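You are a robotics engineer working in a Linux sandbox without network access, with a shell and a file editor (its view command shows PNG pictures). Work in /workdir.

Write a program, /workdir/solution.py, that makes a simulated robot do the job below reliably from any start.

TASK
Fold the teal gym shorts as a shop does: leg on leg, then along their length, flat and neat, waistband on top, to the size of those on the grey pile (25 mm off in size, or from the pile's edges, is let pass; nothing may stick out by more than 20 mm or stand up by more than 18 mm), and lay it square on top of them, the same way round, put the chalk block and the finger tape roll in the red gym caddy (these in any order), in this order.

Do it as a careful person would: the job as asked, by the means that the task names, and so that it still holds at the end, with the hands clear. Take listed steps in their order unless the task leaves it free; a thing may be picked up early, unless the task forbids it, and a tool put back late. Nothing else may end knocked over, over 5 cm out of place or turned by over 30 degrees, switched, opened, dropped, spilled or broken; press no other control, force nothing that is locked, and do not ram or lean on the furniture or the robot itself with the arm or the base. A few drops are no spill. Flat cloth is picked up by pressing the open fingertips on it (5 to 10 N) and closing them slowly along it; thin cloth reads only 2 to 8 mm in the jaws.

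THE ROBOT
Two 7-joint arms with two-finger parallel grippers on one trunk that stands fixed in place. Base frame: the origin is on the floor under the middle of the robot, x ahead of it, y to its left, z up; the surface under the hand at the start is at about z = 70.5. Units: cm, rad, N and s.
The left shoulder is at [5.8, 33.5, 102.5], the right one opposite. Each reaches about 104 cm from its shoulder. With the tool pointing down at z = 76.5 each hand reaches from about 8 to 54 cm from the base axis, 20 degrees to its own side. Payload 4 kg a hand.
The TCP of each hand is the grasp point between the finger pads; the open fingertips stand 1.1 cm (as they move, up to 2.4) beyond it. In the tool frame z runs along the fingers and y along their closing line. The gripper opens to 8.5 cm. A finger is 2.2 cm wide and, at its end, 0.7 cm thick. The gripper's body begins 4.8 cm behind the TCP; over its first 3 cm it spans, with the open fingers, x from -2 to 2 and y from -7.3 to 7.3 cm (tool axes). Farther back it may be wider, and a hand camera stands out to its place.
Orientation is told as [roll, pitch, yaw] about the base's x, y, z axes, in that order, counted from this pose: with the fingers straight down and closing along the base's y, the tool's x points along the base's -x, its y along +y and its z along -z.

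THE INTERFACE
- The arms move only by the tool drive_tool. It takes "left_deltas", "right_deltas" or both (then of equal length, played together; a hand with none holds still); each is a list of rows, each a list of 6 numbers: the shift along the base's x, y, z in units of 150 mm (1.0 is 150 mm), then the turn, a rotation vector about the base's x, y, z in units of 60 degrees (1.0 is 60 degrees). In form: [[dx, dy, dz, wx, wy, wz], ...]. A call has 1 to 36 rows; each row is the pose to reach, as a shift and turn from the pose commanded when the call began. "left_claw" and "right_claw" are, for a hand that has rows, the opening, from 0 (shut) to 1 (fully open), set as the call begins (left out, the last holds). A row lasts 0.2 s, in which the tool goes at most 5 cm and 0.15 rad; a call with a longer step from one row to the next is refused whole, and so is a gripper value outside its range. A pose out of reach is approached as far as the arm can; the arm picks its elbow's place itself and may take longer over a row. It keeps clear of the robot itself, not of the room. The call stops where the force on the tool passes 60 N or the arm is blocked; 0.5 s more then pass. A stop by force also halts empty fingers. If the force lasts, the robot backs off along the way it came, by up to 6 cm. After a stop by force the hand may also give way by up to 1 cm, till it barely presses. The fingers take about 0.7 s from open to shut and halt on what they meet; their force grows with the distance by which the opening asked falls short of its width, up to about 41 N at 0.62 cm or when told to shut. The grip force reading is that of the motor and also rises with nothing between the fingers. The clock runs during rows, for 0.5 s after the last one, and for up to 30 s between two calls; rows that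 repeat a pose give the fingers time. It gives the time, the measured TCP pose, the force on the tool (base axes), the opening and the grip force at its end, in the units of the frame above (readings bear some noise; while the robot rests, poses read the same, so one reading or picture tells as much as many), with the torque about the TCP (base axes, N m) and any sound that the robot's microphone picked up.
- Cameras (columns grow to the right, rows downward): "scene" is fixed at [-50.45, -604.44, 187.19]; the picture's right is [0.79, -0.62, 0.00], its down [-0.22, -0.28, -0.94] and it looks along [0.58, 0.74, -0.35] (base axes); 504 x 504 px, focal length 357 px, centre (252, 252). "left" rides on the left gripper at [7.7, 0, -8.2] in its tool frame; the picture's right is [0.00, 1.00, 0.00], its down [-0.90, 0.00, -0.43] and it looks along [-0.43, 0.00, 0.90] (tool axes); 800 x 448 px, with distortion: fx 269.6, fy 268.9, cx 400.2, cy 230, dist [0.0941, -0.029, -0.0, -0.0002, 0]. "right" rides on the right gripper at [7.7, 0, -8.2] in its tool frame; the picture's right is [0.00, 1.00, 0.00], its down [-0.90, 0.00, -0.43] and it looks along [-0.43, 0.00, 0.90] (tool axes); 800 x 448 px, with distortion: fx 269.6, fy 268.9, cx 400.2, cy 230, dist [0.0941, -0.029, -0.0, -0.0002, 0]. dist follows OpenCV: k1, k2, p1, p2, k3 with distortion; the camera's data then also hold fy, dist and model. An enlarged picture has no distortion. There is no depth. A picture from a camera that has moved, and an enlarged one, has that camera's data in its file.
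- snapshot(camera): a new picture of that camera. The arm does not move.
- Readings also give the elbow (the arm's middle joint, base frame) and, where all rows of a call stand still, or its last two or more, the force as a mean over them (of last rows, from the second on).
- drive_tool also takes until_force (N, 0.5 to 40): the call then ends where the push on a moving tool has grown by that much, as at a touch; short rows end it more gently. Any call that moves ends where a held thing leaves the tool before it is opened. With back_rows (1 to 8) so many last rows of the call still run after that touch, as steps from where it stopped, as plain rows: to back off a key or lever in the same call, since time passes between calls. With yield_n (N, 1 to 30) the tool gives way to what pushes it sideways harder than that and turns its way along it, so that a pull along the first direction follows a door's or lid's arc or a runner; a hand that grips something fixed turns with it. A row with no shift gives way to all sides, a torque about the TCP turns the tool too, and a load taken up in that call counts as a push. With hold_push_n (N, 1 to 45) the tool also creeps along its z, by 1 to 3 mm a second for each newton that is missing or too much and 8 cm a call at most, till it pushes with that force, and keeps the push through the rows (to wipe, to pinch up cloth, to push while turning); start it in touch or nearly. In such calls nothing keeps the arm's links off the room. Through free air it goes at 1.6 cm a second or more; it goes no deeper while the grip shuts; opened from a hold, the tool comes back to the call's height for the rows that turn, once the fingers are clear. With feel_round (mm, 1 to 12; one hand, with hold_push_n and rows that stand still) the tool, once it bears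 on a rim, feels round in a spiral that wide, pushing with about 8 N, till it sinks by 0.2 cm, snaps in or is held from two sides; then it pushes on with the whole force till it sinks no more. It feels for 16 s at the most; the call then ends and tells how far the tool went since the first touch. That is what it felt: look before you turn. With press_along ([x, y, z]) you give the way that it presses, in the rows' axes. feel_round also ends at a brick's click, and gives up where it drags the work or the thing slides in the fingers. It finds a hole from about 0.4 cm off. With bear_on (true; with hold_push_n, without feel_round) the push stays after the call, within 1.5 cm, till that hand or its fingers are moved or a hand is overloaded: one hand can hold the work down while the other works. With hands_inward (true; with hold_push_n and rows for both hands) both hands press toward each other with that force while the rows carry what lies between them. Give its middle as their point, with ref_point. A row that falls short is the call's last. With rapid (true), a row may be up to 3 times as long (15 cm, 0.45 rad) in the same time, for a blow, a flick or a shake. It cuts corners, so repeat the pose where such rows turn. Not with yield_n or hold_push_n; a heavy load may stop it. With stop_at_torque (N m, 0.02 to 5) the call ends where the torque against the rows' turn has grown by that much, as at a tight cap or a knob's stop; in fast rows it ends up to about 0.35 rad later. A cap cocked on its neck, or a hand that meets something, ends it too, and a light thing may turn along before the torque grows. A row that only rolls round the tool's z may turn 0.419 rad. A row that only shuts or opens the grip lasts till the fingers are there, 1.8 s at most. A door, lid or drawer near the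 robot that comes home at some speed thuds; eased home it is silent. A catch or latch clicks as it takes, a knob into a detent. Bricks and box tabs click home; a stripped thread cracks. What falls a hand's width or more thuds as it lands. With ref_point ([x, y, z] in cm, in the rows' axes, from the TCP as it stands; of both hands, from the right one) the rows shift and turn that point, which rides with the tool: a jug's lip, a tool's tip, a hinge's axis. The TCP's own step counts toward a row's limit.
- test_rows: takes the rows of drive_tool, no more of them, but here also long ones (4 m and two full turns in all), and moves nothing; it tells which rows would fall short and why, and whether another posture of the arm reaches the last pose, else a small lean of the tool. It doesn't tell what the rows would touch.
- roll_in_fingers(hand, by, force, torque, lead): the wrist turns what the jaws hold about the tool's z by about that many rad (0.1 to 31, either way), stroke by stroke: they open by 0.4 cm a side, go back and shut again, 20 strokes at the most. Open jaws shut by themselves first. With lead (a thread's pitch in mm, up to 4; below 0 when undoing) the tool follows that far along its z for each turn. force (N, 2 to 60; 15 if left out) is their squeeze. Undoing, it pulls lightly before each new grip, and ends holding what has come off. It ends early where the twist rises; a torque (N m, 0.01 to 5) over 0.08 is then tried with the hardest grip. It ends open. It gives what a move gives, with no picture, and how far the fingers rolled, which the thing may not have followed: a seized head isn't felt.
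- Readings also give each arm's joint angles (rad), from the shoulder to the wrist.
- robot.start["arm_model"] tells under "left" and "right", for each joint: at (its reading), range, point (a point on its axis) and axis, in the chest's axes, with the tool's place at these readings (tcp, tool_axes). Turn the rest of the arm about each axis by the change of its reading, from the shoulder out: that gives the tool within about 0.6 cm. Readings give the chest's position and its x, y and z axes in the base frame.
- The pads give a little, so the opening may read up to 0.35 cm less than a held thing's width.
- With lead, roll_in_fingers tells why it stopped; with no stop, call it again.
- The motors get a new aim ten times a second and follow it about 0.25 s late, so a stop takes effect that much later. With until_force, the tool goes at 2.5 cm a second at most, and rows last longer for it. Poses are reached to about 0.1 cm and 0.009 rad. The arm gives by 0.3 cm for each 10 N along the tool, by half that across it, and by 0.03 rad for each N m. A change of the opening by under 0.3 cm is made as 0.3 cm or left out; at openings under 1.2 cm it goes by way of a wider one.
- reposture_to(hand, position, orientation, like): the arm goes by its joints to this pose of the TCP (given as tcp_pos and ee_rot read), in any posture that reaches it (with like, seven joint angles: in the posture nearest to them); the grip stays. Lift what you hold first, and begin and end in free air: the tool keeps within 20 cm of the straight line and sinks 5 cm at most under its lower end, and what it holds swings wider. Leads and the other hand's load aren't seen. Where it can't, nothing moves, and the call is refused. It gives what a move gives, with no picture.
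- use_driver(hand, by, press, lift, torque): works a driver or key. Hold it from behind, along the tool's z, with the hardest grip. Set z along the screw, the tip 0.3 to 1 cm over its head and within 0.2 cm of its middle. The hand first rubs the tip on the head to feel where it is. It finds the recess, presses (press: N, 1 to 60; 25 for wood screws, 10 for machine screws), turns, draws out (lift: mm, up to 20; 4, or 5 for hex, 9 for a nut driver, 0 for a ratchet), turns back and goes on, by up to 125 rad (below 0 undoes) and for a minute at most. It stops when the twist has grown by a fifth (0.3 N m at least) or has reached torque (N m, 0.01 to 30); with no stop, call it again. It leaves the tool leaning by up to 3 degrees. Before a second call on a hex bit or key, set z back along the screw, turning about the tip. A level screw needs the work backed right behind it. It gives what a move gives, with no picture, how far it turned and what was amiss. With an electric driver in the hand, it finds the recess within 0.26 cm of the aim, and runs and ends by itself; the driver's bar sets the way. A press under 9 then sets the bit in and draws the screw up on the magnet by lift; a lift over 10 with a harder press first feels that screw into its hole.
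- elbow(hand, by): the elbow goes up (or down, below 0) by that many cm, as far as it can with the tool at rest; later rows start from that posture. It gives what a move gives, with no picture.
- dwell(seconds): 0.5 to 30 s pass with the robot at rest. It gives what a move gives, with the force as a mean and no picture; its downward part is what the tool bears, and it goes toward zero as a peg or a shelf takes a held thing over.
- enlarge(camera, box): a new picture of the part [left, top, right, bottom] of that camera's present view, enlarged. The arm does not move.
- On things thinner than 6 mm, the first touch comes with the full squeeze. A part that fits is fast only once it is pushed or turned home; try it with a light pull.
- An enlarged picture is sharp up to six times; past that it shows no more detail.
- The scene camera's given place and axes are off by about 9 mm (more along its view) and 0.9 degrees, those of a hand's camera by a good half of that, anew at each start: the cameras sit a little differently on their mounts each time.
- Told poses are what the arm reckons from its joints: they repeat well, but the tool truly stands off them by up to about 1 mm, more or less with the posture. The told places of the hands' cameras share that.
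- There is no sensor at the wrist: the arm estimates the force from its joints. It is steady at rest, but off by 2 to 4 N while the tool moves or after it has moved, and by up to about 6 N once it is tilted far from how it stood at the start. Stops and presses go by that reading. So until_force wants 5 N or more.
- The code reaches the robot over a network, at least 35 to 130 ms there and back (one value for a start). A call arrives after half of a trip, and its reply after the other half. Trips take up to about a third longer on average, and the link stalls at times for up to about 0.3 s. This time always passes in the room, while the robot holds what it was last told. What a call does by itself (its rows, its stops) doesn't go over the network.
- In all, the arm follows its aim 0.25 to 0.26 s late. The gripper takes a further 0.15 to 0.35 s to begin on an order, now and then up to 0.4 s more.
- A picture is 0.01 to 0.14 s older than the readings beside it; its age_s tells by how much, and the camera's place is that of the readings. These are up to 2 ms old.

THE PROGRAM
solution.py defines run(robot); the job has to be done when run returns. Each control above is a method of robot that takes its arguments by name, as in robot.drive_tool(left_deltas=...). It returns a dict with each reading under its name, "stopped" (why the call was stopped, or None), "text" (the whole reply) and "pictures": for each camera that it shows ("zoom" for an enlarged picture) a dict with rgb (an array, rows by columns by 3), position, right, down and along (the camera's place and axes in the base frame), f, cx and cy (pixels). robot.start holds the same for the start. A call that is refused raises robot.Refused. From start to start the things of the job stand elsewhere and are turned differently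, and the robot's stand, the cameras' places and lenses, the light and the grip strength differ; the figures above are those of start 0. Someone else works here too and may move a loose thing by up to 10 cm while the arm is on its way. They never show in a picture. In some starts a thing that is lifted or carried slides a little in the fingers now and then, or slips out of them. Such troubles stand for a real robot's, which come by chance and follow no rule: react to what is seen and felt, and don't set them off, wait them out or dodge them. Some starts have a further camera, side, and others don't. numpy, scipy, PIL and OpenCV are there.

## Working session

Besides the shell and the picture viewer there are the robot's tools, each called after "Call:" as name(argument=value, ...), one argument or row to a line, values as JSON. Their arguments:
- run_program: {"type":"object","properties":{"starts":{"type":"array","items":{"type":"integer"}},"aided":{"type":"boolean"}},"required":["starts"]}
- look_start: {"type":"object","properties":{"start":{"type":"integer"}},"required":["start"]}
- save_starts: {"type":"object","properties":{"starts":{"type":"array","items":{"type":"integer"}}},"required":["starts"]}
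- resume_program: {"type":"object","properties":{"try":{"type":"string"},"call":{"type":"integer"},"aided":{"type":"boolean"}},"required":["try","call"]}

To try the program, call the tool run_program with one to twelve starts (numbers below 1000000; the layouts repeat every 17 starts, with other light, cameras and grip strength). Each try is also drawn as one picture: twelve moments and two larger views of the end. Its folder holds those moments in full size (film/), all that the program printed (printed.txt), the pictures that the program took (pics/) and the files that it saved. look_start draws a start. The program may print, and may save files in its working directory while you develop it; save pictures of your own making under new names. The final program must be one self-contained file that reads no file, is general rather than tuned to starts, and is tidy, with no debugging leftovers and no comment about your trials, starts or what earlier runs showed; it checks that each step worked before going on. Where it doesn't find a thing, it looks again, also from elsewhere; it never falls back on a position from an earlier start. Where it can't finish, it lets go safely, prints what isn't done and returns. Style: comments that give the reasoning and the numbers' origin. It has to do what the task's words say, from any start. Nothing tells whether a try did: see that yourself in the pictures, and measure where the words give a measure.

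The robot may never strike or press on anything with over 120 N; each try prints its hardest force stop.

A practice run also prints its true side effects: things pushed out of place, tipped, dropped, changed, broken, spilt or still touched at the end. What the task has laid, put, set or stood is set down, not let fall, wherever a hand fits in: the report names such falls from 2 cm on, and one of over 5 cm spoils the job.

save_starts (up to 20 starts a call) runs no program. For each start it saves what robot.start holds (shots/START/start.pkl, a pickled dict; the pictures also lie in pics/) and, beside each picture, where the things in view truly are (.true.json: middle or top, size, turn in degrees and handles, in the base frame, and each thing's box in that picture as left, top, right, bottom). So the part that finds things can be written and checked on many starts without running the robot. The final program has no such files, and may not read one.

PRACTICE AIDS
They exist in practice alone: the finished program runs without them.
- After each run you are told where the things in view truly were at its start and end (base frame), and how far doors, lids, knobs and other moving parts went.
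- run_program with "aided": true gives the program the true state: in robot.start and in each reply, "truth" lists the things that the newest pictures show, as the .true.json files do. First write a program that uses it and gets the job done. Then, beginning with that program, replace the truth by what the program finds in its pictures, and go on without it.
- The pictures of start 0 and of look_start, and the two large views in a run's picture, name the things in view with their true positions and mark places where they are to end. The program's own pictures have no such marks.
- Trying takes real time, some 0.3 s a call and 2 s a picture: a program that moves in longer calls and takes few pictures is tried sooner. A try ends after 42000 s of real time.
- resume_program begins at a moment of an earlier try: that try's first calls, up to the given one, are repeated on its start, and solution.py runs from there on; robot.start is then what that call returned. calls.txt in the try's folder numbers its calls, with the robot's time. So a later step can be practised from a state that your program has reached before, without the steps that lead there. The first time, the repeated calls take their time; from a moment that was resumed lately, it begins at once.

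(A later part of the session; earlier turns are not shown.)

View /workdir/tmp/m.png

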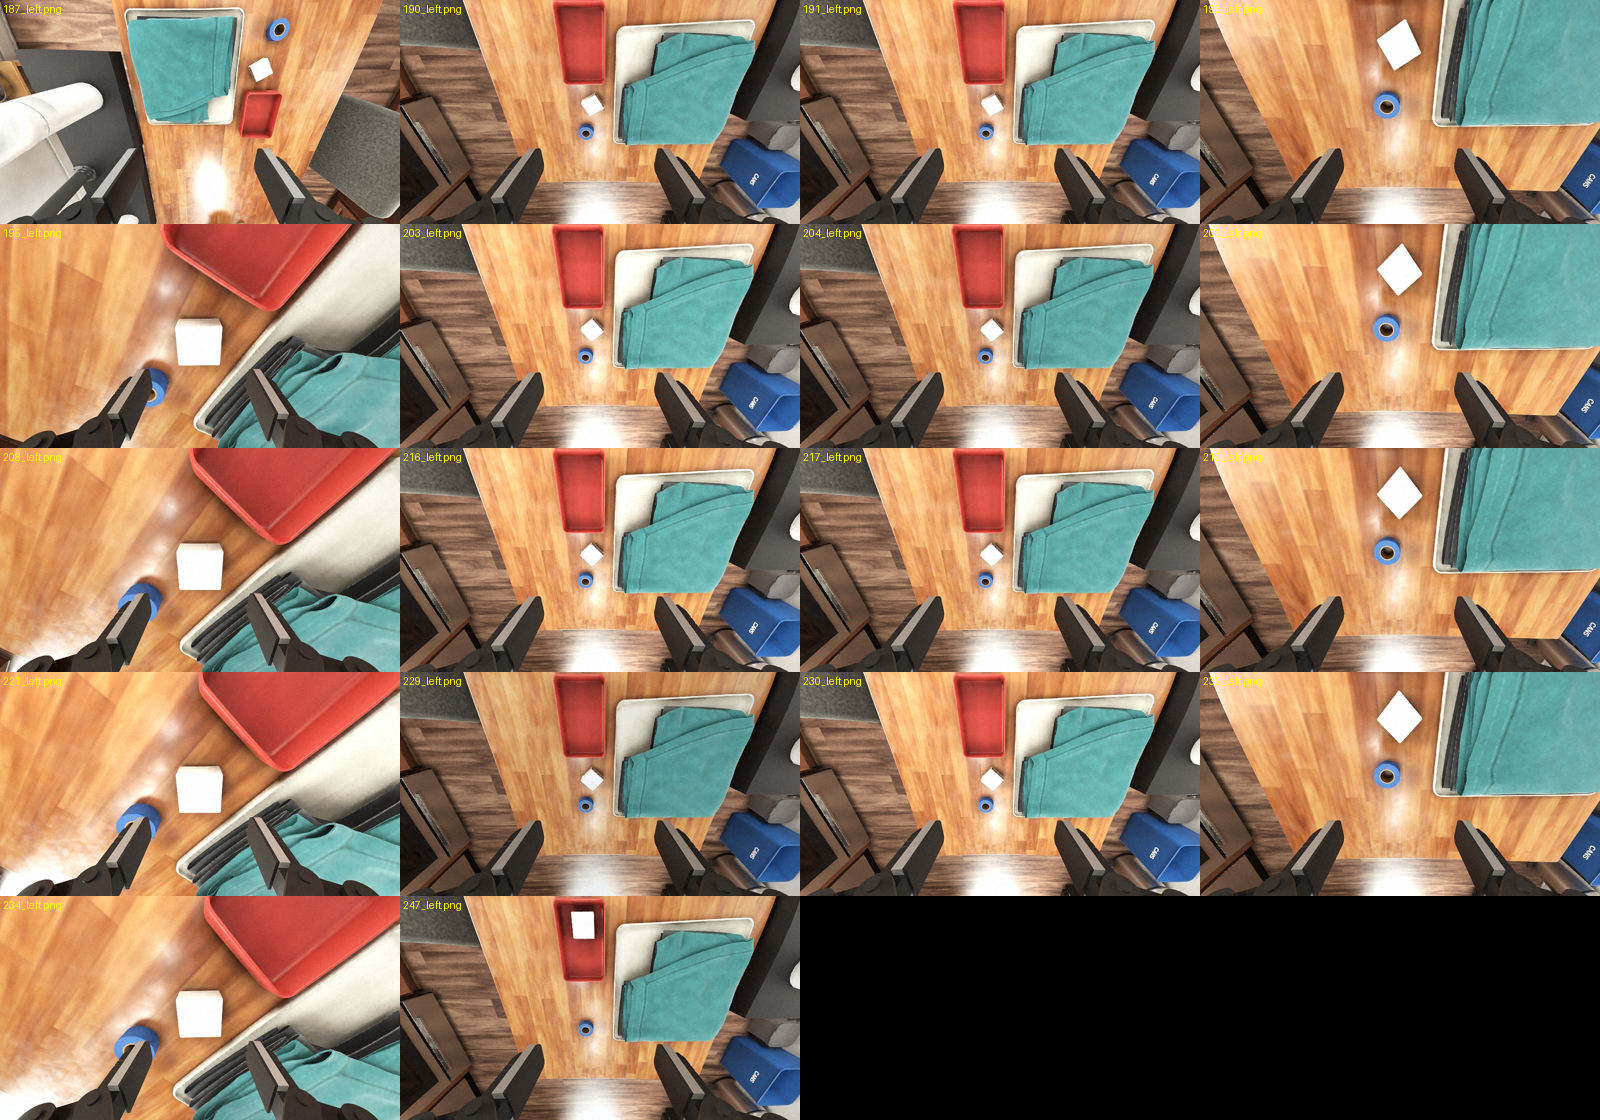

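Call:
run_program(
  starts=[212,213,214,215,219,5003,31415,40404,65536,77777,123456,900001],
  aided=false,
)

```text
start 212: the program ran to its end; ended at 350 s after 212 calls; force stops 0; side effects: none; picture: runs/034_start212/film.png
truly, at the start (base frame, cm): teal gym shorts middle [45.5, -7.3, 74.0], its own corners (two of the hem, then the upper outer ends) [[50.4, -8.4, 70.6], [49.9, 3.4, 70.6], [38.8, 4.6, 71.0], [36.5, -10.2, 70.7]], the middle of its top edge [43.4, 0.4, 70.6], 18% lying open; chalk block middle [64.3, 42.4, 72.0], turned -98.0 degrees; red gym caddy top [60.3, 27.0, 70.9], turned -89.0 degrees; finger tape roll middle [61.5, 53.6, 71.7], turned -105.0 degrees; folded gym shorts middle [36.2, 38.8, 73.3], turned -91.0 degrees; gym caddy middle [60.3, 27.0, 72.7], turned -89.0 degrees; folded gym shorts middle [35.4, 38.7, 71.7], turned -93.0 degrees; linen tray middle [36.6, 39.3, 71.1], turned -92.0 degrees; coffee pad middle [65.0, -42.5, 72.3], turned 0.0 degrees; coffee pad middle [65.0, -42.5, 71.1], turned 0.0 degrees; coffee dripper middle [75.7, -47.8, 86.4], turned 170.0 degrees
truly, at the end (base frame, cm): teal gym shorts middle [34.7, 39.8, 75.1], its own corners (two of the hem, then the upper outer ends) [[39.5, 26.8, 74.2], [43.7, 23.6, 73.0], [48.0, 34.0, 74.7], [47.5, 36.1, 75.5]], the middle of its top edge [48.6, 52.9, 74.7], 31% lying open; chalk block middle [60.5, 23.2, 72.4], turned -89.0 degrees; red gym caddy top [60.3, 27.0, 70.9], turned -89.0 degrees; finger tape roll middle [60.5, 30.5, 72.1], turned -106.0 degrees; gym caddy middle [60.3, 27.0, 72.7], turned -89.0 degrees; folded gym shorts middle [36.2, 38.8, 73.3], turned -91.0 degrees; folded gym shorts middle [35.4, 38.7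, 71.7], turned -93.0 degrees; linen tray middle [36.6, 39.3, 71.1], turned -92.0 degrees
truly, parts that move: coffee mill crank turns from 0 (shut) to 360 (open) degrees: 0 at the start, 0 to 0 on the way, 0 at the end; coffee mill drawer slides from 0 (shut) to 75 (open) mm: 0 at the start, 0 to 0 on the way, 0 at the end
The job is done.

start 213: the program ran to its end; ended at 340 s after 195 calls; force stops 0; side effects: none; picture: runs/034_start213/film.png
truly, at the start (base frame, cm): teal gym shorts middle [50.5, -7.3, 74.0], its own corners (two of the hem, then the upper outer ends) [[55.4, -8.4, 70.6], [54.9, 3.4, 70.6], [43.8, 4.6, 71.0], [41.5, -10.2, 70.7]], the middle of its top edge [48.4, 0.4, 70.6], 18% lying open; chalk block middle [69.2, 42.3, 72.0], turned -85.0 degrees; red gym caddy top [68.2, 26.5, 70.9], turned -90.0 degrees; finger tape roll middle [66.4, 51.6, 71.7], turned -90.0 degrees; folded gym shorts middle [42.7, 33.2, 73.3], turned -96.0 degrees; folded gym shorts middle [42.0, 33.9, 71.7], turned -98.0 degrees; linen tray middle [43.1, 33.7, 71.1], turned -97.0 degrees; gym caddy middle [68.2, 26.5, 72.7], turned -90.0 degrees
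truly, at the end (base frame, cm): teal gym shorts middle [41.9, 34.6, 75.1], its own corners (two of the hem, then the upper outer ends) [[44.6, 21.9, 74.3], [48.7, 18.9, 73.3], [55.3, 28.1, 74.9], [54.0, 30.4, 76.0]], the middle of its top edge [57.0, 46.7, 74.7], 31% lying open; chalk block middle [68.2, 22.3, 72.4], turned -90.0 degrees; red gym caddy top [68.2, 26.5, 70.9], turned -90.0 degrees; finger tape roll middle [68.3, 30.0, 72.1], turned -90.0 degrees; gym caddy middle [68.2, 26.5, 72.7], turned -90.0 degrees; folded gym shorts middle [42.7, 33.2, 73.3], turned -96.0 degrees; folded gym shorts middle [42.0, 33.8, 71.7], turned -98.0 degrees; linen tray middle [43.1, 33.7, 71.1], turned -97.0 degrees
truly, parts that move: coffee mill crank turns from 0 (shut) to 360 (open) degrees: 0 at the start, 0 to 0 on the way, 0 at the end; coffee mill drawer slides from 0 (shut) to 75 (open) mm: 0 at the start, 0 to 0 on the way, 0 at the end
The job is done.

start 214: the program ran to its end; ended at 326 s after 196 calls; force stops 0; side effects: none; picture: runs/034_start214/film.png
truly, at the start (base frame, cm): teal gym shorts middle [50.5, -12.3, 74.0], its own corners (two of the hem, then the upper outer ends) [[55.4, -13.4, 70.6], [54.9, -1.6, 70.6], [43.8, -0.4, 71.0], [41.5, -15.2, 70.7]], the middle of its top edge [48.4, -4.6, 70.6], 18% lying open; chalk block middle [68.9, 34.5, 72.0], turned -77.0 degrees; red gym caddy top [67.3, 19.7, 70.9], turned -84.0 degrees; finger tape roll middle [63.6, 46.2, 71.7], turned -99.0 degrees; coffee mill crank middle [59.0, -63.7, 90.3], turned to 0.0 degrees (shut 0.0, open 360.0); gym caddy middle [67.3, 19.7, 72.7], turned -84.0 degrees; coffee mill middle [59.0, -57.0, 78.8], turned -90.0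 degrees; folded gym shorts middle [41.7, 34.9, 73.3], turned -88.0 degrees; coffee pad middle [70.0, -47.5, 72.3], turned 0.0 degrees; coffee mill drawer middle [56.8, -57.0, 73.7], slid to 0.0 (shut 0.0, open 7.5); coffee pad middle [70.0, -47.5, 71.1], turned 0.0 degrees; folded gym shorts middle [40.9, 34.7, 71.7], turned -91.0 degrees; linen tray middle [42.0, 35.5, 71.1], turned -90.0 degrees; coffee dripper middle [80.7, -52.8, 86.4], turned 170.0 degrees; coffee carafe middle [80.4, -52.7, 76.3], turned 170.0 degrees
truly, at the end (base frame, cm): teal gym shorts middle [40.9, 36.2, 75.0], its own corners (two of the hem, then the upper outer ends) [[44.8, 22.8, 74.3], [49.8, 20.6, 73.1], [54.8, 30.8, 74.2], [54.2, 32.9, 75.8]], the middle of its top edge [55.1, 49.8, 74.4], 31% lying open; chalk block middle [67.5, 15.5, 72.4], turned -83.0 degrees; red gym caddy top [67.3, 19.6, 70.9], turned -84.0 degrees; finger tape roll middle [66.7, 23.1, 72.1], turned -100.0 degrees; gym caddy middle [67.3, 19.6, 72.7], turned -84.0 degrees; folded gym shorts middle [41.7, 35.0, 73.3], turned -88.0 degrees; folded gym shorts middle [40.9, 34.8, 71.7], turned -91.0 degrees; linen tray middle [42.1, 35.5, 71.1], turned -90.0 degrees
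truly, parts that move: coffee mill crank turns from 0 (shut) to 360 (open) degrees: 0 at the start, 0 to 0 on the way, 0 at the end; coffee mill drawer slides from 0 (shut) to 75 (open) mm: 0 at the start, 0 to 0 on the way, 0 at the end
The job is done.

start 215: the program ran to its end; ended at 352 s after 217 calls; force stops 0; side effects: none; picture: runs/034_start215/film.png
truly, at the start (base frame, cm): teal gym shorts middle [55.5, -12.3, 74.0], its own corners (two of the hem, then the upper outer ends) [[60.4, -13.4, 70.6], [59.9, -1.6, 70.6], [48.8, -0.4, 71.0], [46.5, -15.2, 70.7]], the middle of its top edge [53.4, -4.6, 70.6], 18% lying open; chalk block middle [71.3, 37.5, 72.0], turned -87.0 degrees; red gym caddy top [72.7, 23.0, 70.9], turned -87.0 degrees; finger tape roll middle [71.8, 45.0, 71.7], turned -99.0 degrees; folded gym shorts middle [47.8, 30.1, 73.3], turned -85.0 degrees; folded gym shorts middle [47.0, 30.2, 71.7], turned -88.0 degrees; linen tray middle [48.1, 30.7, 71.1], turned -87.0 degrees; gym caddy middle [72.7, 23.0, 72.7], turned -87.0 degrees; coffee mill crank middle [64.0, -63.7, 90.3], turned to 0.0 degrees (shut 0.0, open 360.0); coffee mill middle [64.0, -57.0, 78.8], turned -90.0 degrees; coffee pad middle [75.0, -47.5, 72.3], turned 0.0 degrees; coffee mill drawer middle [61.8, -57.0, 73.7], slid to 0.0 (shut 0.0, open 7.5); coffee pad middle [75.0, -47.5, 71.1], turned 0.0 degrees
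truly, at the end (base frame, cm): teal gym shorts middle [46.0, 31.9, 75.0], its own corners (two of the hem, then the upper outer ends) [[51.9, 17.7, 74.3], [55.3, 17.7, 74.6], [60.8, 28.7, 74.3], [59.3, 29.1, 75.5]], the middle of its top edge [59.1, 46.6, 75.4], 31% lying open; chalk block middle [72.7, 18.7, 72.4], turned -87.0 degrees; red gym caddy top [72.7, 23.0, 70.9], turned -87.0 degrees; finger tape roll middle [72.3, 26.4, 72.1], turned -99.0 degrees; gym caddy middle [72.7, 23.0, 72.7], turned -87.0 degrees; folded gym shorts middle [47.8, 30.1, 73.3], turned -86.0 degrees; folded gym shorts middle [47.1, 30.2, 71.7], turned -88.0 degrees; linen tray middle [48.1, 30.7, 71.1], turned -87.0 degrees
truly, parts that move: coffee mill crank turns from 0 (shut) to 360 (open) degrees: 0 at the start, 0 to 0 on the way, 0 at the end; coffee mill drawer slides from 0 (shut) to 75 (open) mm: 0 at the start, 0 to 0 on the way, 0 at the end
The job is done.

start 219: the program ran to its end; ended at 390 s after 221 calls; force stops 0; side effects: none; picture: runs/034_start219/film.png
truly, at the start (base frame, cm): teal gym shorts middle [45.5, -12.3, 74.0], its own corners (two of the hem, then the upper outer ends) [[50.4, -13.4, 70.6], [49.9, -1.6, 70.6], [38.8, -0.4, 71.0], [36.5, -15.2, 70.7]], the middle of its top edge [43.4, -4.6, 70.6], 18% lying open; chalk block middle [63.6, 34.4, 72.0], turned -88.0 degrees; red gym caddy top [62.0, 21.1, 70.9], turned -87.0 degrees; finger tape roll middle [64.5, 46.3, 71.7], turned -81.0 degrees; gym caddy middle [62.0, 21.1, 72.7], turned -87.0 degrees; coffee pad middle [65.0, -47.5, 72.3], turned 0.0 degrees; coffee pad middle [65.0, -47.5, 71.1], turned 0.0 degrees; coffee dripper middle [75.7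, -52.8, 86.4], turned 170.0 degrees; folded gym shorts middle [36.2, 38.2, 73.3], turned -91.0 degrees; coffee mill middle [54.0, -57.0, 78.8], turned -90.0 degrees; linen tray middle [36.6, 38.7, 71.1], turned -93.0 degrees; folded gym shorts middle [35.4, 38.2, 71.7], turned -94.0 degrees; coffee mill drawer middle [51.8, -57.0, 73.7], slid to 0.0 (shut 0.0, open 7.5); coffee carafe middle [75.4, -52.7, 76.3], turned 170.0 degrees
truly, at the end (base frame, cm): teal gym shorts middle [35.2, 40.2, 75.1], its own corners (two of the hem, then the upper outer ends) [[39.5, 27.2, 74.3], [43.1, 23.2, 73.4], [49.9, 35.3, 74.7], [47.9, 36.4, 75.8]], the middle of its top edge [49.2, 54.1, 75.3], 31% lying open; chalk block middle [61.9, 17.1, 72.4], turned -87.0 degrees; red gym caddy top [62.0, 21.1, 70.9], turned -87.0 degrees; finger tape roll middle [61.6, 24.6, 72.1], turned -80.0 degrees; gym caddy middle [62.0, 21.1, 72.7], turned -87.0 degrees; folded gym shorts middle [36.3, 38.2, 73.3], turned -92.0 degrees; folded gym shorts middle [35.4, 38.3, 71.7], turned -94.0 degrees; linen tray middle [36.7, 38.7, 71.1], turned -93.0 degrees
truly, parts that move: coffee mill drawer slides from 0 (shut) to 75 (open) mm: 0 at the start, 0 to 0 on the way, 0 at the end
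Trying again: the tape roll has moved
The job is done.

start 5003: the program ran to its end; ended at 337 s after 197 calls; force stops 0; side effects: none; picture: runs/034_start5003/film.png
truly, at the start (base frame, cm): teal gym shorts middle [50.5, -2.3, 74.0], its own corners (two of the hem, then the upper outer ends) [[55.4, -3.4, 70.6], [54.9, 8.4, 70.6], [43.8, 9.6, 71.0], [41.5, -5.2, 70.7]], the middle of its top edge [48.4, 5.4, 70.6], 18% lying open; chalk block middle [69.8, 45.3, 72.0], turned -108.0 degrees; red gym caddy top [67.9, 31.3, 70.9], turned -92.0 degrees; finger tape roll middle [68.5, 53.5, 71.7], turned -92.0 degrees; folded gym shorts middle [42.7, 41.4, 73.3], turned -93.0 degrees; folded gym shorts middle [41.8, 41.8, 71.7], turned -96.0 degrees; linen tray middle [43.1, 41.9, 71.1], turned -95.0 degrees; gym caddy middle [67.9, 31.3, 72.7], turned -92.0 degrees; coffee mill crank middle [59.0, -53.7, 90.3], turned to 0.0 degrees (shut 0.0, open 360.0); coffee mill middle [59.0, -47.0, 78.8], turned -90.0 degrees; coffee mill drawer middle [56.8, -47.0, 73.7], slid to 0.0 (shut 0.0, open 7.5); coffee pad middle [70.0, -37.5, 71.1], turned 0.0 degrees; coffee dripper middle [80.7, -42.8, 86.4], turned 170.0 degrees; coffee carafe middle [80.4, -42.7, 76.3], turned 170.0 degrees
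truly, at the end (base frame, cm): teal gym shorts middle [41.6, 43.3, 75.1], its own corners (two of the hem, then the upper outer ends) [[45.5, 30.3, 74.3], [49.5, 28.8, 74.2], [55.4, 37.6, 74.6], [54.4, 39.5, 75.5]], the middle of its top edge [56.2, 56.2, 74.6], 30% lying open; chalk block middle [67.8, 27.3, 72.4], turned -92.0 degrees; red gym caddy top [67.9, 31.3, 70.9], turned -92.0 degrees; finger tape roll middle [68.2, 35.1, 72.1], turned -92.0 degrees; gym caddy middle [67.9, 31.3, 72.7], turned -92.0 degrees; folded gym shorts middle [42.8, 41.5, 73.3], turned -93.0 degrees; folded gym shorts middle [41.9, 41.8, 71.7], turned -96.0 degrees; linen tray middle [43.1, 41.9, 71.1], turned -95.0 degrees
truly, parts that move: coffee mill crank turns from 0 (shut) to 360 (open) degrees: 0 at the start, 0 to 0 on the way, 0 at the end; coffee mill drawer slides from 0 (shut) to 75 (open) mm: 0 at the start, 0 to 0 on the way, 0 at the end
The job is done.

start 31415: the program ran to its end; ended at 339 s after 208 calls; force stops 0; side effects: none; picture: runs/034_start31415/film.png
truly, at the start (base frame, cm): teal gym shorts middle [50.5, -7.3, 74.0], its own corners (two of the hem, then the upper outer ends) [[55.4, -8.4, 70.6], [54.9, 3.4, 70.6], [43.8, 4.6, 71.0], [41.5, -10.2, 70.7]], the middle of its top edge [48.4, 0.4, 70.6], 18% lying open; chalk block middle [67.6, 41.3, 72.0], turned -112.0 degrees; red gym caddy top [67.0, 20.7, 70.9], turned -85.0 degrees; finger tape roll middle [63.2, 52.5, 71.7], turned -94.0 degrees; gym caddy middle [67.0, 20.7, 72.7], turned -85.0 degrees; folded gym shorts middle [42.5, 40.3, 73.3], turned -88.0 degrees; linen tray middle [42.9, 40.9, 71.1], turned -90.0 degrees; folded gym shorts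 middle [41.7, 40.1, 71.7], turned -91.0 degrees
truly, at the end (base frame, cm): teal gym shorts middle [40.9, 41.9, 75.1], its own corners (two of the hem, then the upper outer ends) [[44.9, 29.2, 74.3], [49.6, 25.3, 74.0], [55.5, 37.3, 74.8], [54.0, 39.0, 75.7]], the middle of its top edge [54.6, 56.0, 74.7], 30% lying open; chalk block middle [67.0, 16.4, 72.4], turned -85.0 degrees; red gym caddy top [67.0, 20.7, 70.9], turned -85.0 degrees; finger tape roll middle [66.4, 24.0, 72.1], turned -154.0 degrees; gym caddy middle [67.0, 20.7, 72.7], turned -85.0 degrees; folded gym shorts middle [42.6, 40.4, 73.3], turned -89.0 degrees; folded gym shorts middle [41.8, 40.1, 71.7], turned -91.0 degrees; linen tray middle [42.9, 40.9, 71.1], turned -90.0 degrees
truly, parts that move: coffee mill crank turns from 0 (shut) to 360 (open) degrees: 0 at the start, 0 to 0 on the way, 0 at the end; coffee mill drawer slides from 0 (shut) to 75 (open) mm: 0 at the start, 0 to 0 on the way, 0 at the end
The job is done.

start 40404: the program ran to its end; ended at 372 s after 223 calls; force stops 0; side effects: none; picture: runs/034_start40404/film.png
truly, at the start (base frame, cm): teal gym shorts middle [45.5, -2.3, 74.0], its own corners (two of the hem, then the upper outer ends) [[50.4, -3.4, 70.6], [49.9, 8.4, 70.6], [38.8, 9.6, 71.0], [36.5, -5.2, 70.7]], the middle of its top edge [43.4, 5.4, 70.6], 18% lying open; chalk block middle [62.7, 45.6, 72.0], turned -86.0 degrees; red gym caddy top [61.8, 29.2, 70.9], turned -99.0 degrees; finger tape roll middle [62.4, 55.2, 71.7], turned -89.0 degrees; gym caddy middle [61.8, 29.2, 72.7], turned -99.0 degrees; folded gym shorts middle [36.7, 45.6, 73.3], turned -89.0 degrees; folded gym shorts middle [35.9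, 45.4, 71.7], turned -91.0 degrees; linen tray middle [37.1, 46.2, 71.1], turned -90.0 degrees
truly, at the end (base frame, cm): teal gym shorts middle [35.8, 46.8, 75.1], its own corners (two of the hem, then the upper outer ends) [[42.2, 32.3, 74.3], [44.8, 34.6, 74.2], [50.0, 42.7, 74.4], [49.1, 44.3, 75.7]], the middle of its top edge [49.0, 61.7, 75.3], 30% lying open; chalk block middle [61.2, 25.1, 72.4], turned -99.0 degrees; red gym caddy top [61.8, 29.2, 70.9], turned -99.0 degrees; finger tape roll middle [62.4, 32.5, 72.1], turned -89.0 degrees; gym caddy middle [61.8, 29.2, 72.7], turned -99.0 degrees; folded gym shorts middle [36.7, 45.6, 73.3], turned -89.0 degrees; folded gym shorts middle [35.9, 45.4, 71.7], turned -91.0 degrees; linen tray middle [37.1, 46.2, 71.1], turned -90.0 degrees
truly, parts that move: coffee mill crank turns from 0 (shut) to 360 (open) degrees: 0 at the start, 0 to 0 on the way, 0 at the end; coffee mill drawer slides from 0 (shut) to 75 (open) mm: 0 at the start, 0 to 0 on the way, 0 at the end
Trying again: the chalk block has moved
The job is done.

start 65536: the program ran to its end; ended at 373 s after 222 calls; force stops 0; side effects: none; picture: runs/034_start65536/film.png
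truly, at the start (base frame, cm): teal gym shorts middle [45.5, -12.3, 74.0], its own corners (two of the hem, then the upper outer ends) [[50.4, -13.4, 70.6], [49.9, -1.6, 70.6], [38.8, -0.4, 71.0], [36.5, -15.2, 70.7]], the middle of its top edge [43.4, -4.6, 70.6], 18% lying open; chalk block middle [61.1, 36.4, 72.0], turned -104.0 degrees; red gym caddy top [62.3, 21.2, 70.9], turned -92.0 degrees; finger tape roll middle [60.8, 46.0, 71.7], turned -97.0 degrees; gym caddy middle [62.3, 21.2, 72.7], turned -92.0 degrees; coffee pad middle [65.0, -47.5, 72.3], turned 0.0 degrees; coffee pad middle [65.0, -47.5, 71.1], turned 0.0 degrees; coffee dripper middle [75.7, -52.8, 86.4], turned 170.0 degrees; folded gym shorts middle [37.2, 34.0, 73.3], turned -89.0 degrees; coffee mill middle [54.0, -57.0, 78.8], turned -90.0 degrees; coffee mill crank middle [54.0, -63.7, 90.3], turned to 0.0 degrees (shut 0.0, open 360.0); linen tray middle [37.6, 34.5, 71.1], turned -90.0 degrees; folded gym shorts middle [36.4, 33.8, 71.7], turned -91.0 degrees; coffee mill drawer middle [51.8, -57.0, 73.7], slid to 0.0 (shut 0.0, open 7.5); coffee carafe middle [75.4, -52.7, 76.3], turned 170.0 degrees
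truly, at the end (base frame, cm): teal gym shorts middle [36.0, 35.0, 75.1], its own corners (two of the hem, then the upper outer ends) [[40.5, 20.5, 74.4], [45.0, 22.2, 74.5], [50.6, 30.3, 74.3], [49.1, 31.3, 75.7]], the middle of its top edge [50.3, 48.8, 75.5], 30% lying open; chalk block middle [61.9, 17.1, 72.4], turned -90.0 degrees; red gym caddy top [62.3, 21.2, 70.9], turned -92.0 degrees; finger tape roll middle [62.2, 24.9, 72.1], turned -96.0 degrees; gym caddy middle [62.3, 21.2, 72.7], turned -92.0 degrees; folded gym shorts middle [37.2, 34.0, 73.3], turned -89.0 degrees; folded gym shorts middle [36.4, 33.8, 71.7], turned -91.0 degrees; linen tray middle [37.6, 34.5, 71.1], turned -90.0 degrees
truly, parts that move: coffee mill crank turns from 0 (shut) to 360 (open) degrees: 0 at the start, 0 to 0 on the way, 0 at the end; coffee mill drawer slides from 0 (shut) to 75 (open) mm: 0 at the start, 0 to 0 on the way, 0 at the end
The job is done.

start 77777: the program ran to its end; ended at 361 s after 218 calls; force stops 0; side effects: none; picture: runs/034_start77777/film.png
truly, at the start (base frame, cm): teal gym shorts middle [50.5, -12.3, 74.0], its own corners (two of the hem, then the upper outer ends) [[55.4, -13.4, 70.6], [54.9, -1.6, 70.6], [43.8, -0.4, 71.0], [41.5, -15.2, 70.7]], the middle of its top edge [48.4, -4.6, 70.6], 18% lying open; chalk block middle [68.6, 36.6, 72.0], turned -72.0 degrees; red gym caddy top [66.7, 22.4, 70.9], turned -89.0 degrees; finger tape roll middle [67.3, 45.8, 71.7], turned -69.0 degrees; folded gym shorts middle [41.0, 36.4, 73.3], turned -90.0 degrees; folded gym shorts middle [40.2, 36.3, 71.7], turned -92.0 degrees; linen tray middle [41.4, 37.0, 71.1], turned -91.0 degrees; coffee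 mill crank middle [59.0, -63.7, 90.3], turned to 0.0 degrees (shut 0.0, open 360.0)
truly, at the end (base frame, cm): teal gym shorts middle [39.8, 37.3, 75.1], its own corners (two of the hem, then the upper outer ends) [[45.8, 22.4, 74.3], [49.7, 24.0, 74.6], [53.6, 32.4, 74.5], [53.2, 34.4, 75.5]], the middle of its top edge [53.6, 51.4, 74.9], 30% lying open; chalk block middle [66.6, 18.3, 72.4], turned -89.0 degrees; red gym caddy top [66.7, 22.4, 70.9], turned -89.0 degrees; finger tape roll middle [66.6, 25.8, 72.1], turned -68.0 degrees; gym caddy middle [66.7, 22.4, 72.7], turned -89.0 degrees; folded gym shorts middle [41.1, 36.5, 73.3], turned -90.0 degrees; folded gym shorts middle [40.3, 36.3, 71.7], turned -92.0 degrees; linen tray middle [41.4, 37.0, 71.1], turned -91.0 degrees
truly, parts that move: coffee mill crank turns from 0 (shut) to 360 (open) degrees: 0 at the start, 0 to 0 on the way, 0 at the end; coffee mill drawer slides from 0 (shut) to 75 (open) mm: 0 at the start, 0 to 0 on the way, 0 at the end
The job is done.

start 123456: the program ran to its end; ended at 340 s after 196 calls; force stops 0; side effects: none; picture: runs/034_start123456/film.png
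truly, at the start (base frame, cm): teal gym shorts middle [50.5, -12.3, 74.0], its own corners (two of the hem, then the upper outer ends) [[55.4, -13.4, 70.6], [54.9, -1.6, 70.6], [43.8, -0.4, 71.0], [41.5, -15.2, 70.7]], the middle of its top edge [48.4, -4.6, 70.6], 18% lying open; chalk block middle [68.6, 36.6, 72.0], turned -72.0 degrees; red gym caddy top [66.7, 22.4, 70.9], turned -89.0 degrees; finger tape roll middle [67.3, 45.8, 71.7], turned -69.0 degrees; gym caddy middle [66.7, 22.4, 72.7], turned -89.0 degrees; folded gym shorts middle [41.0, 36.4, 73.3], turned -90.0 degrees; linen tray middle [41.4, 37.0, 71.1], turned -91.0 degrees; folded gym shorts middle [40.2, 36.3, 71.7], turned -92.0 degrees; coffee mill crank middle [59.0, -63.7, 90.3], turned to 0.0 degrees (shut 0.0, open 360.0); coffee mill middle [59.0, -57.0, 78.8], turned -90.0 degrees; coffee pad middle [70.0, -47.5, 72.3], turned 0.0 degrees; coffee pad middle [70.0, -47.5, 71.1], turned 0.0 degrees; coffee mill drawer middle [56.8, -57.0, 73.7], slid to 0.0 (shut 0.0, open 7.5); coffee dripper middle [80.7, -52.8, 86.4], turned 170.0 degrees
truly, at the end (base frame, cm): teal gym shorts middle [40.3, 37.7, 75.0], its own corners (two of the hem, then the upper outer ends) [[44.7, 25.2, 74.3], [48.1, 22.6, 73.2], [55.0, 33.3, 74.2], [53.3, 34.0, 75.7]], the middle of its top edge [53.9, 51.7, 75.2], 31% lying open; chalk block middle [66.8, 18.6, 72.4], turned -89.0 degrees; red gym caddy top [66.7, 22.4, 70.9], turned -89.0 degrees; finger tape roll middle [66.7, 26.3, 72.1], turned -70.0 degrees; gym caddy middle [66.7, 22.4, 72.7], turned -89.0 degrees; folded gym shorts middle [41.1, 36.4, 73.3], turned -90.0 degrees; folded gym shorts middle [40.3, 36.3, 71.7], turned -92.0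 degrees; linen tray middle [41.4, 37.0, 71.1], turned -91.0 degrees
truly, parts that move: coffee mill crank turns from 0 (shut) to 360 (open) degrees: 0 at the start, 0 to 0 on the way, 0 at the end; coffee mill drawer slides from 0 (shut) to 75 (open) mm: 0 at the start, 0 to 0 on the way, 0 at the end
The job is done.

start 900001: the program ran to its end; ended at 335 s after 197 calls; force stops 0; side effects: none; picture: runs/034_start900001/film.png
truly, at the start (base frame, cm): teal gym shorts middle [55.5, -2.3, 74.0], its own corners (two of the hem, then the upper outer ends) [[60.4, -3.4, 70.6], [59.9, 8.4, 70.6], [48.8, 9.6, 71.0], [46.5, -5.2, 70.7]], the middle of its top edge [53.4, 5.4, 70.6], 18% lying open; chalk block middle [70.7, 43.8, 72.0], turned -81.0 degrees; red gym caddy top [72.3, 28.6, 70.9], turned -93.0 degrees; finger tape roll middle [72.4, 53.3, 71.7], turned -79.0 degrees; folded gym shorts middle [47.8, 43.5, 73.3], turned -89.0 degrees; folded gym shorts middle [47.0, 43.2, 71.7], turned -91.0 degrees; linen tray middle [48.2, 44.0, 71.1], turned -90.0 degrees; gym caddy middle [72.3, 28.6, 72.7], turned -93.0 degrees; coffee mill crank middle [64.0, -53.7, 90.3], turned to 0.0 degrees (shut 0.0, open 360.0); coffee mill middle [64.0, -47.0, 78.8], turned -90.0 degrees; coffee mill drawer middle [61.8, -47.0, 73.7], slid to 0.0 (shut 0.0, open 7.5); coffee dripper middle [85.7, -42.8, 86.4], turned 170.0 degrees
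truly, at the end (base frame, cm): teal gym shorts middle [46.6, 45.0, 75.1], its own corners (two of the hem, then the upper outer ends) [[51.8, 31.9, 74.3], [56.3, 29.1, 73.0], [60.2, 39.1, 74.9], [59.8, 42.3, 76.1]], the middle of its top edge [60.6, 57.7, 74.3], 30% lying open; chalk block middle [71.5, 24.5, 72.4], turned -90.0 degrees; red gym caddy top [72.3, 28.6, 70.9], turned -93.0 degrees; finger tape roll middle [72.1, 32.3, 72.1], turned -80.0 degrees; gym caddy middle [72.3, 28.6, 72.7], turned -93.0 degrees; folded gym shorts middle [47.9, 43.5, 73.3], turned -89.0 degrees; folded gym shorts middle [47.1, 43.3, 71.7], turned -91.0 degrees; linen tray middle [48.3, 44.0, 71.1], turned -90.0 degrees
truly, parts that move: coffee mill crank turns from 0 (shut) to 360 (open) degrees: 0 at the start, 0 to 0 on the way, 0 at the end; coffee mill drawer slides from 0 (shut) to 75 (open) mm: 0 at the start, 0 to 0 on the way, 0 at the end
The job is done.
```

```bash
cd /workdir; cmp solution.py final_033.py && echo same; cmp solution.py runs/034_start212/solution.py && echo same_as_run; cat t32.py; ls runs/034_start212; tail -5 log.txt
```

```text
same
same_as_run
"""measure the end state of final-build tries"""
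from dv import *
import sys
from multiprocessing import Pool
def mount_of(run,s,hand):
    F=sorted(glob.glob(f'runs/{run}_start{s}/pics/*_{hand}.png'))[:4]
    return camera_mount([View(load(f),np.zeros(6)) for f in F])
def one(a):
    run,s=a
    t=truth(int(s))['folded gym shorts']; p=np.array(t['centre'][:2]); M=mount_of(run,s,'left')
    F=pics(run,s); Zs=[k for k,f in enumerate(F) if 'zoom' in f]
    v=View(load(F[Zs[-1]+1]),M); V=[View(load(F[k]),M) for k in Zs[-3:]][::-1]
    b=Box([p+[1,1],p-[1,1]],0.); b.turn=np.radians(t['yaw']+90); b.ahead,b.left=unit(b.turn),unit(b.turn+PI/2); b.centre=p
    o=b.offset(Cloth(v,PILE_TOP+1,around(p,35),scale=8).outline); m=Box(o)
    off=np.r_[-o.min(0),o.max(0)]-np.tile([13.9,15.85],2)
    hm,Z,ok=hmap(V,around(p,19),73.5,78.5,scale=9,conf=0.2)
    bump=find_bumps(V,around(p,18))[0][0]
    txt='%s size-pile %s own %s turn %4.1f beyond[near,right,far,left] %s bump %.1f p99.7-med %.1f'%(s,np.round(np.ptp(o,axis=0)-[27.8,31.7],1),np.round(m.size-[27.8,31.7],1),np.degrees(m.turn),np.round(off,1),bump,np.percentile(Z[ok],99.7)-np.median(Z[ok]))
    P=Plan(V[0],75.1,around(p,19),9); im=P.rgb.copy(); rect(im,P,b,size=(27.8,31.7)); label(im,s); label(hm,s)
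    last=[f for f in F if 'left' in f][-1]; c=np.array(truth(int(s))['red gym caddy']['centre'][:2]) if 'centre' in truth(int(s))['red gym caddy'] else np.array(truth(int(s))['red gym caddy']['top'][:2])
    cad=Plan(View(load(last),M),73,around(c,13),9).rgb.copy(); label(cad,s)
    return txt,im,hm,cad
if __name__=='__main__':
    R=Pool(2).map(one,[(sys.argv[1],s) for s in sys.argv[2:]])
    print('\n'.join(r[0] for r in R))
    sheet([r[1] for r in R],4); sheet([r[2] for r in R],4,'tmp/b.png'); sheet([r[3] for r in R],6,'tmp/c.png')
calls.txt
film
film.png
pics
printed.txt
solution.py
```

```bash
cd /workdir; grep -n "def truth" -A8 dv.py; time python3 t32.py 034 212 213 214 215 219 5003 31415 40404 65536 77777 123456 900001
```

```text
10:def truth(i):
11-    T={}
12-    for f in glob.glob(f'shots/{i%17}/pics/*.true.json'):
13-        for t in json.load(open(f))['things']:
14-            if t['name']=='folded gym shorts' and t['centre'][2]<72.5: continue
15-            T[t['name']]=t
16-    return T
17-def px(plan,xy): return np.round((plan.corner-np.asarray(xy)[...,:2])*plan.scale).astype(np.int32)[...,::-1]
18-def dot(im,plan,xy,c=(255,255,0),r=3): cv2.circle(im,tuple(map(int,px(plan,xy))),r,c,-1)
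212 size-pile [-0.2 -1.7] own [-0.3 -1.9] turn -0.9 beyond[near,right,far,left] [ 0.7 -0.8 -1.  -0.9] bump 1.0 p99.7-med 1.4
213 size-pile [-0.4 -0.9] own [-0.3 -1.1] turn -1.1 beyond[near,right,far,left] [ 0.4 -0.6 -0.8 -0.3] bump 1.2 p99.7-med 1.4
214 size-pile [ 0.3 -0.8] own [-0.4 -1.3] turn -2.0 beyond[near,right,far,left] [ 0.1 -0.6  0.2 -0.3] bump 1.0 p99.7-med 1.0
215 size-pile [-0.5 -1.1] own [-0.7 -1.2] turn -1.4 beyond[near,right,far,left] [ 0.6 -1.5 -1.   0.4] bump 0.8 p99.7-med 1.1
219 size-pile [ 0.1 -0.4] own [ 0.1 -0.4] turn  0.0 beyond[near,right,far,left] [ 0.4 -0.9 -0.2  0.5] bump 1.0 p99.7-med 1.6
5003 size-pile [-0.2 -0.8] own [-0.2 -0.9] turn -0.8 beyond[near,right,far,left] [ 0.4 -1.2 -0.6  0.3] bump 1.0 p99.7-med 2.1
31415 size-pile [-0.6 -1.3] own [-0.6 -1.5] turn -1.1 beyond[near,right,far,left] [ 0.4 -1.1 -1.  -0.2] bump 1.0 p99.7-med 1.5
40404 size-pile [-0.6 -0.6] own [-0.9 -1.1] turn  2.8 beyond[near,right,far,left] [-0.8 -0.6  0.2 -0. ] bump 0.8 p99.7-med 1.2
65536 size-pile [-0.4 -1.2] own [-0.5 -1.2] turn -1.0 beyond[near,right,far,left] [-0.2 -0.3 -0.3 -1. ] bump 1.4 p99.7-med 1.2
77777 size-pile [-0.1 -1.2] own [-0.5 -1.6] turn  3.0 beyond[near,right,far,left] [ 0.2 -0.5 -0.3 -0.7] bump 1.4 p99.7-med 1.8
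123456 size-pile [-0.4 -1.4] own [-0.4 -1.4] turn  0.0 beyond[near,right,far,left] [-0.2 -1.  -0.3 -0.5] bump 0.8 p99.7-med 1.1
900001 size-pile [-0.4 -1.3] own [-0.7 -1.4] turn -1.0 beyond[near,right,far,left] [-0.  -1.1 -0.4 -0.2] bump 0.6 p99.7-med 2.0
real	0m38.548s
user	1m12.342s
sys	0m1.162s
```

View /workdir/tmp/a.png

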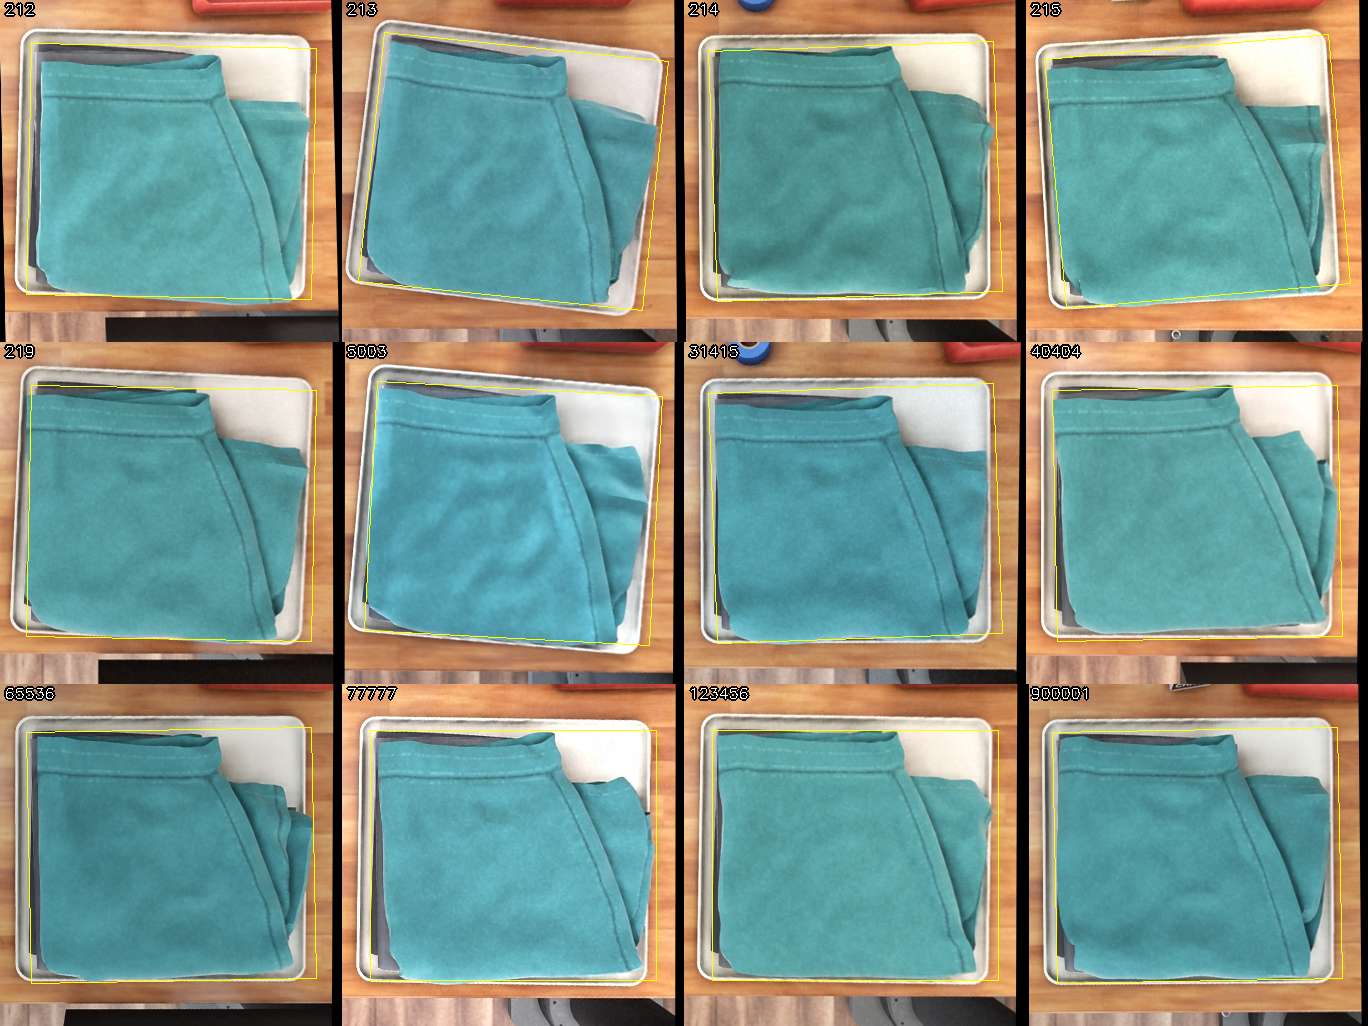

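View /workdir/tmp/b.png

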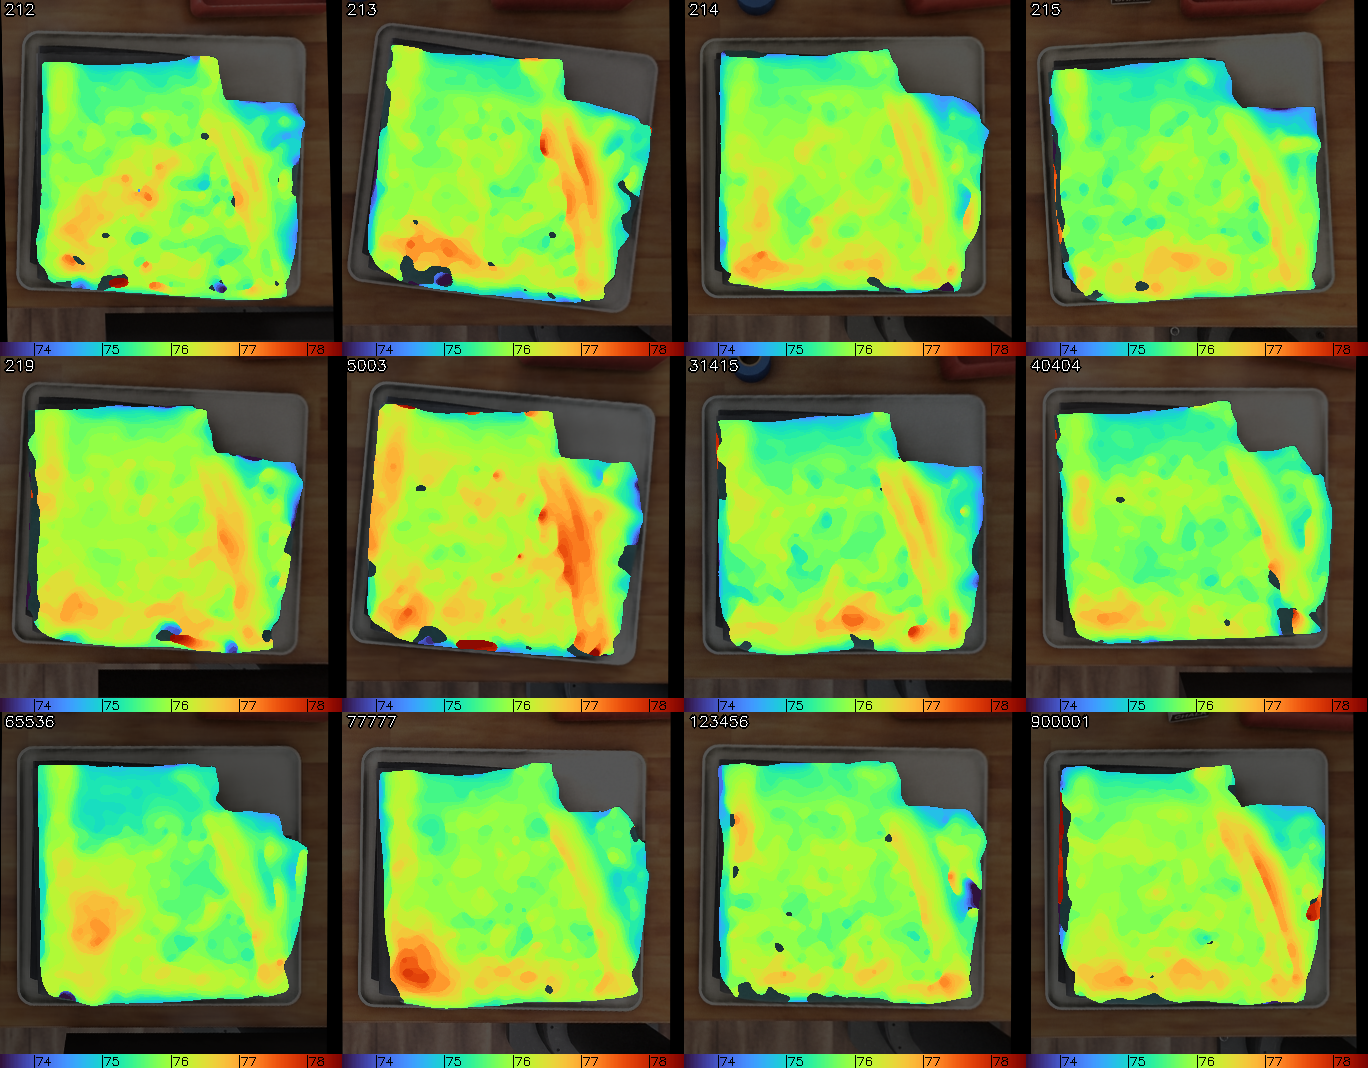

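View /workdir/tmp/c.png

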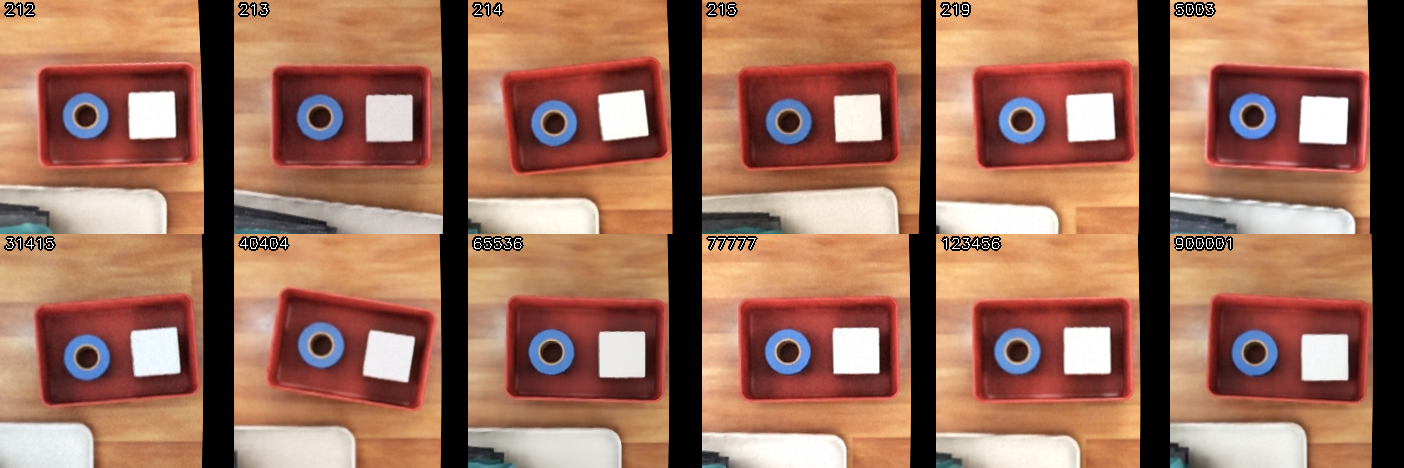

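```bash
cd /workdir; cat mk.sh; cat x8.py; tail -15 runs/030_start143/printed.txt; for s in 77777 5003 900001; do tail -1 runs/034_start$s/calls.txt; done; ls runs/031_start124 runs/032_start140; tail -8 runs/032_start140/printed.txt
```

```text
#!/bin/bash
# mk.sh            : final solution.py ; mk.sh dev [exp.py] : with hooks
cd /workdir; cat src/p1_core.py src/p2_see.py src/p3_job.py > sol.py
if [ -z "$1" ]; then cp sol.py solution.py; else shift; cat sol.py src/dev.py keys.py "$@" > solution.py; fi
python3 -m py_compile solution.py
python3 names.py

FAULT={1:'a',4:'a',2:'b',7:'b',3:'c',11:'c',5:'d',6:'e',8:'f',10:'g'}
def once(owner,name,alt):
    inner=getattr(owner,name); st=[0]
    def outer(*a,**k):
        if not st[0]:
            st[0]=1; return alt(inner,st,*a,**k)
        return inner(*a,**k)
    setattr(owner,name,outer)
_pat=Job.pat
def _pat2(job,xy,turn):
    _pat(job,xy,turn)
    if _known: job.arms.look('left'); log('PAT',np.round(job.pile.offset(xy),1),dev_top())
Job.pat=_pat2
_vb=Job.view_bumps
def _vb2(job):
    b=_vb(job); log('BUMPS',[(round(h,1),np.round(job.pile.offset(xy)).tolist()) for h,xy in b],'top',_known and dev_top()); return b
Job.view_bumps=_vb2
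def dev_main(robot):
    I=which(robot); F=FAULT.get(I) if np.linalg.norm(np.array(KEYS[I])-robot.start['left_tcp_pos'])<0.05 else None
    log('VAR',I,F)
    def fail(*a,**k): raise Failed('injected')
    if F=='a': once(Job,'take_second_corner',fail)
    if F=='b': once(Halved,'is_neat',lambda inner,st,h:False)
    if F=='c': once(Spread,'is_open',lambda inner,st,h:False)
    if F=='e': once(Job,'draw_out',fail)
    if F=='d':
        def drop(inner,st,job,slot):
            job.arms.go({'left':shifted(job.arms.pose['left'],dy=-2)}); job.arms.set_jaws({'left':5.6}); job.arms.set_jaws({'left':0}); return inner(job,slot)
        once(Job,'put',drop)
    if F in ('f','g'):
        def lose(inner,st,job,hands):
            who=sys._getframe(2).f_code.co_name; up=sys._getframe(3).f_code.co_name
            if (F=='f' and who=='fold_onto_pile') or (F=='g' and who=='draw_taut' and sys._getframe(4).f_code.co_name=='leg_on_leg'):
                job.arms.set_jaws({'left':3}); job.arms.set_jaws({'left':0}); log('LOST')
            else: st[0]=0
            return inner(job,hands)
        once(Job,'check_hold',lose)
    _run(robot)
The job is done.
218 361.4 s snapshot
197 336.6 s snapshot
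197 335.3 s snapshot
runs/031_start124:
calls.txt
film
film.png
log.txt
pics
printed.txt
solution.py

runs/032_start140:
calls.txt
film
film.png
log.txt
pics
printed.txt
solution.py
```

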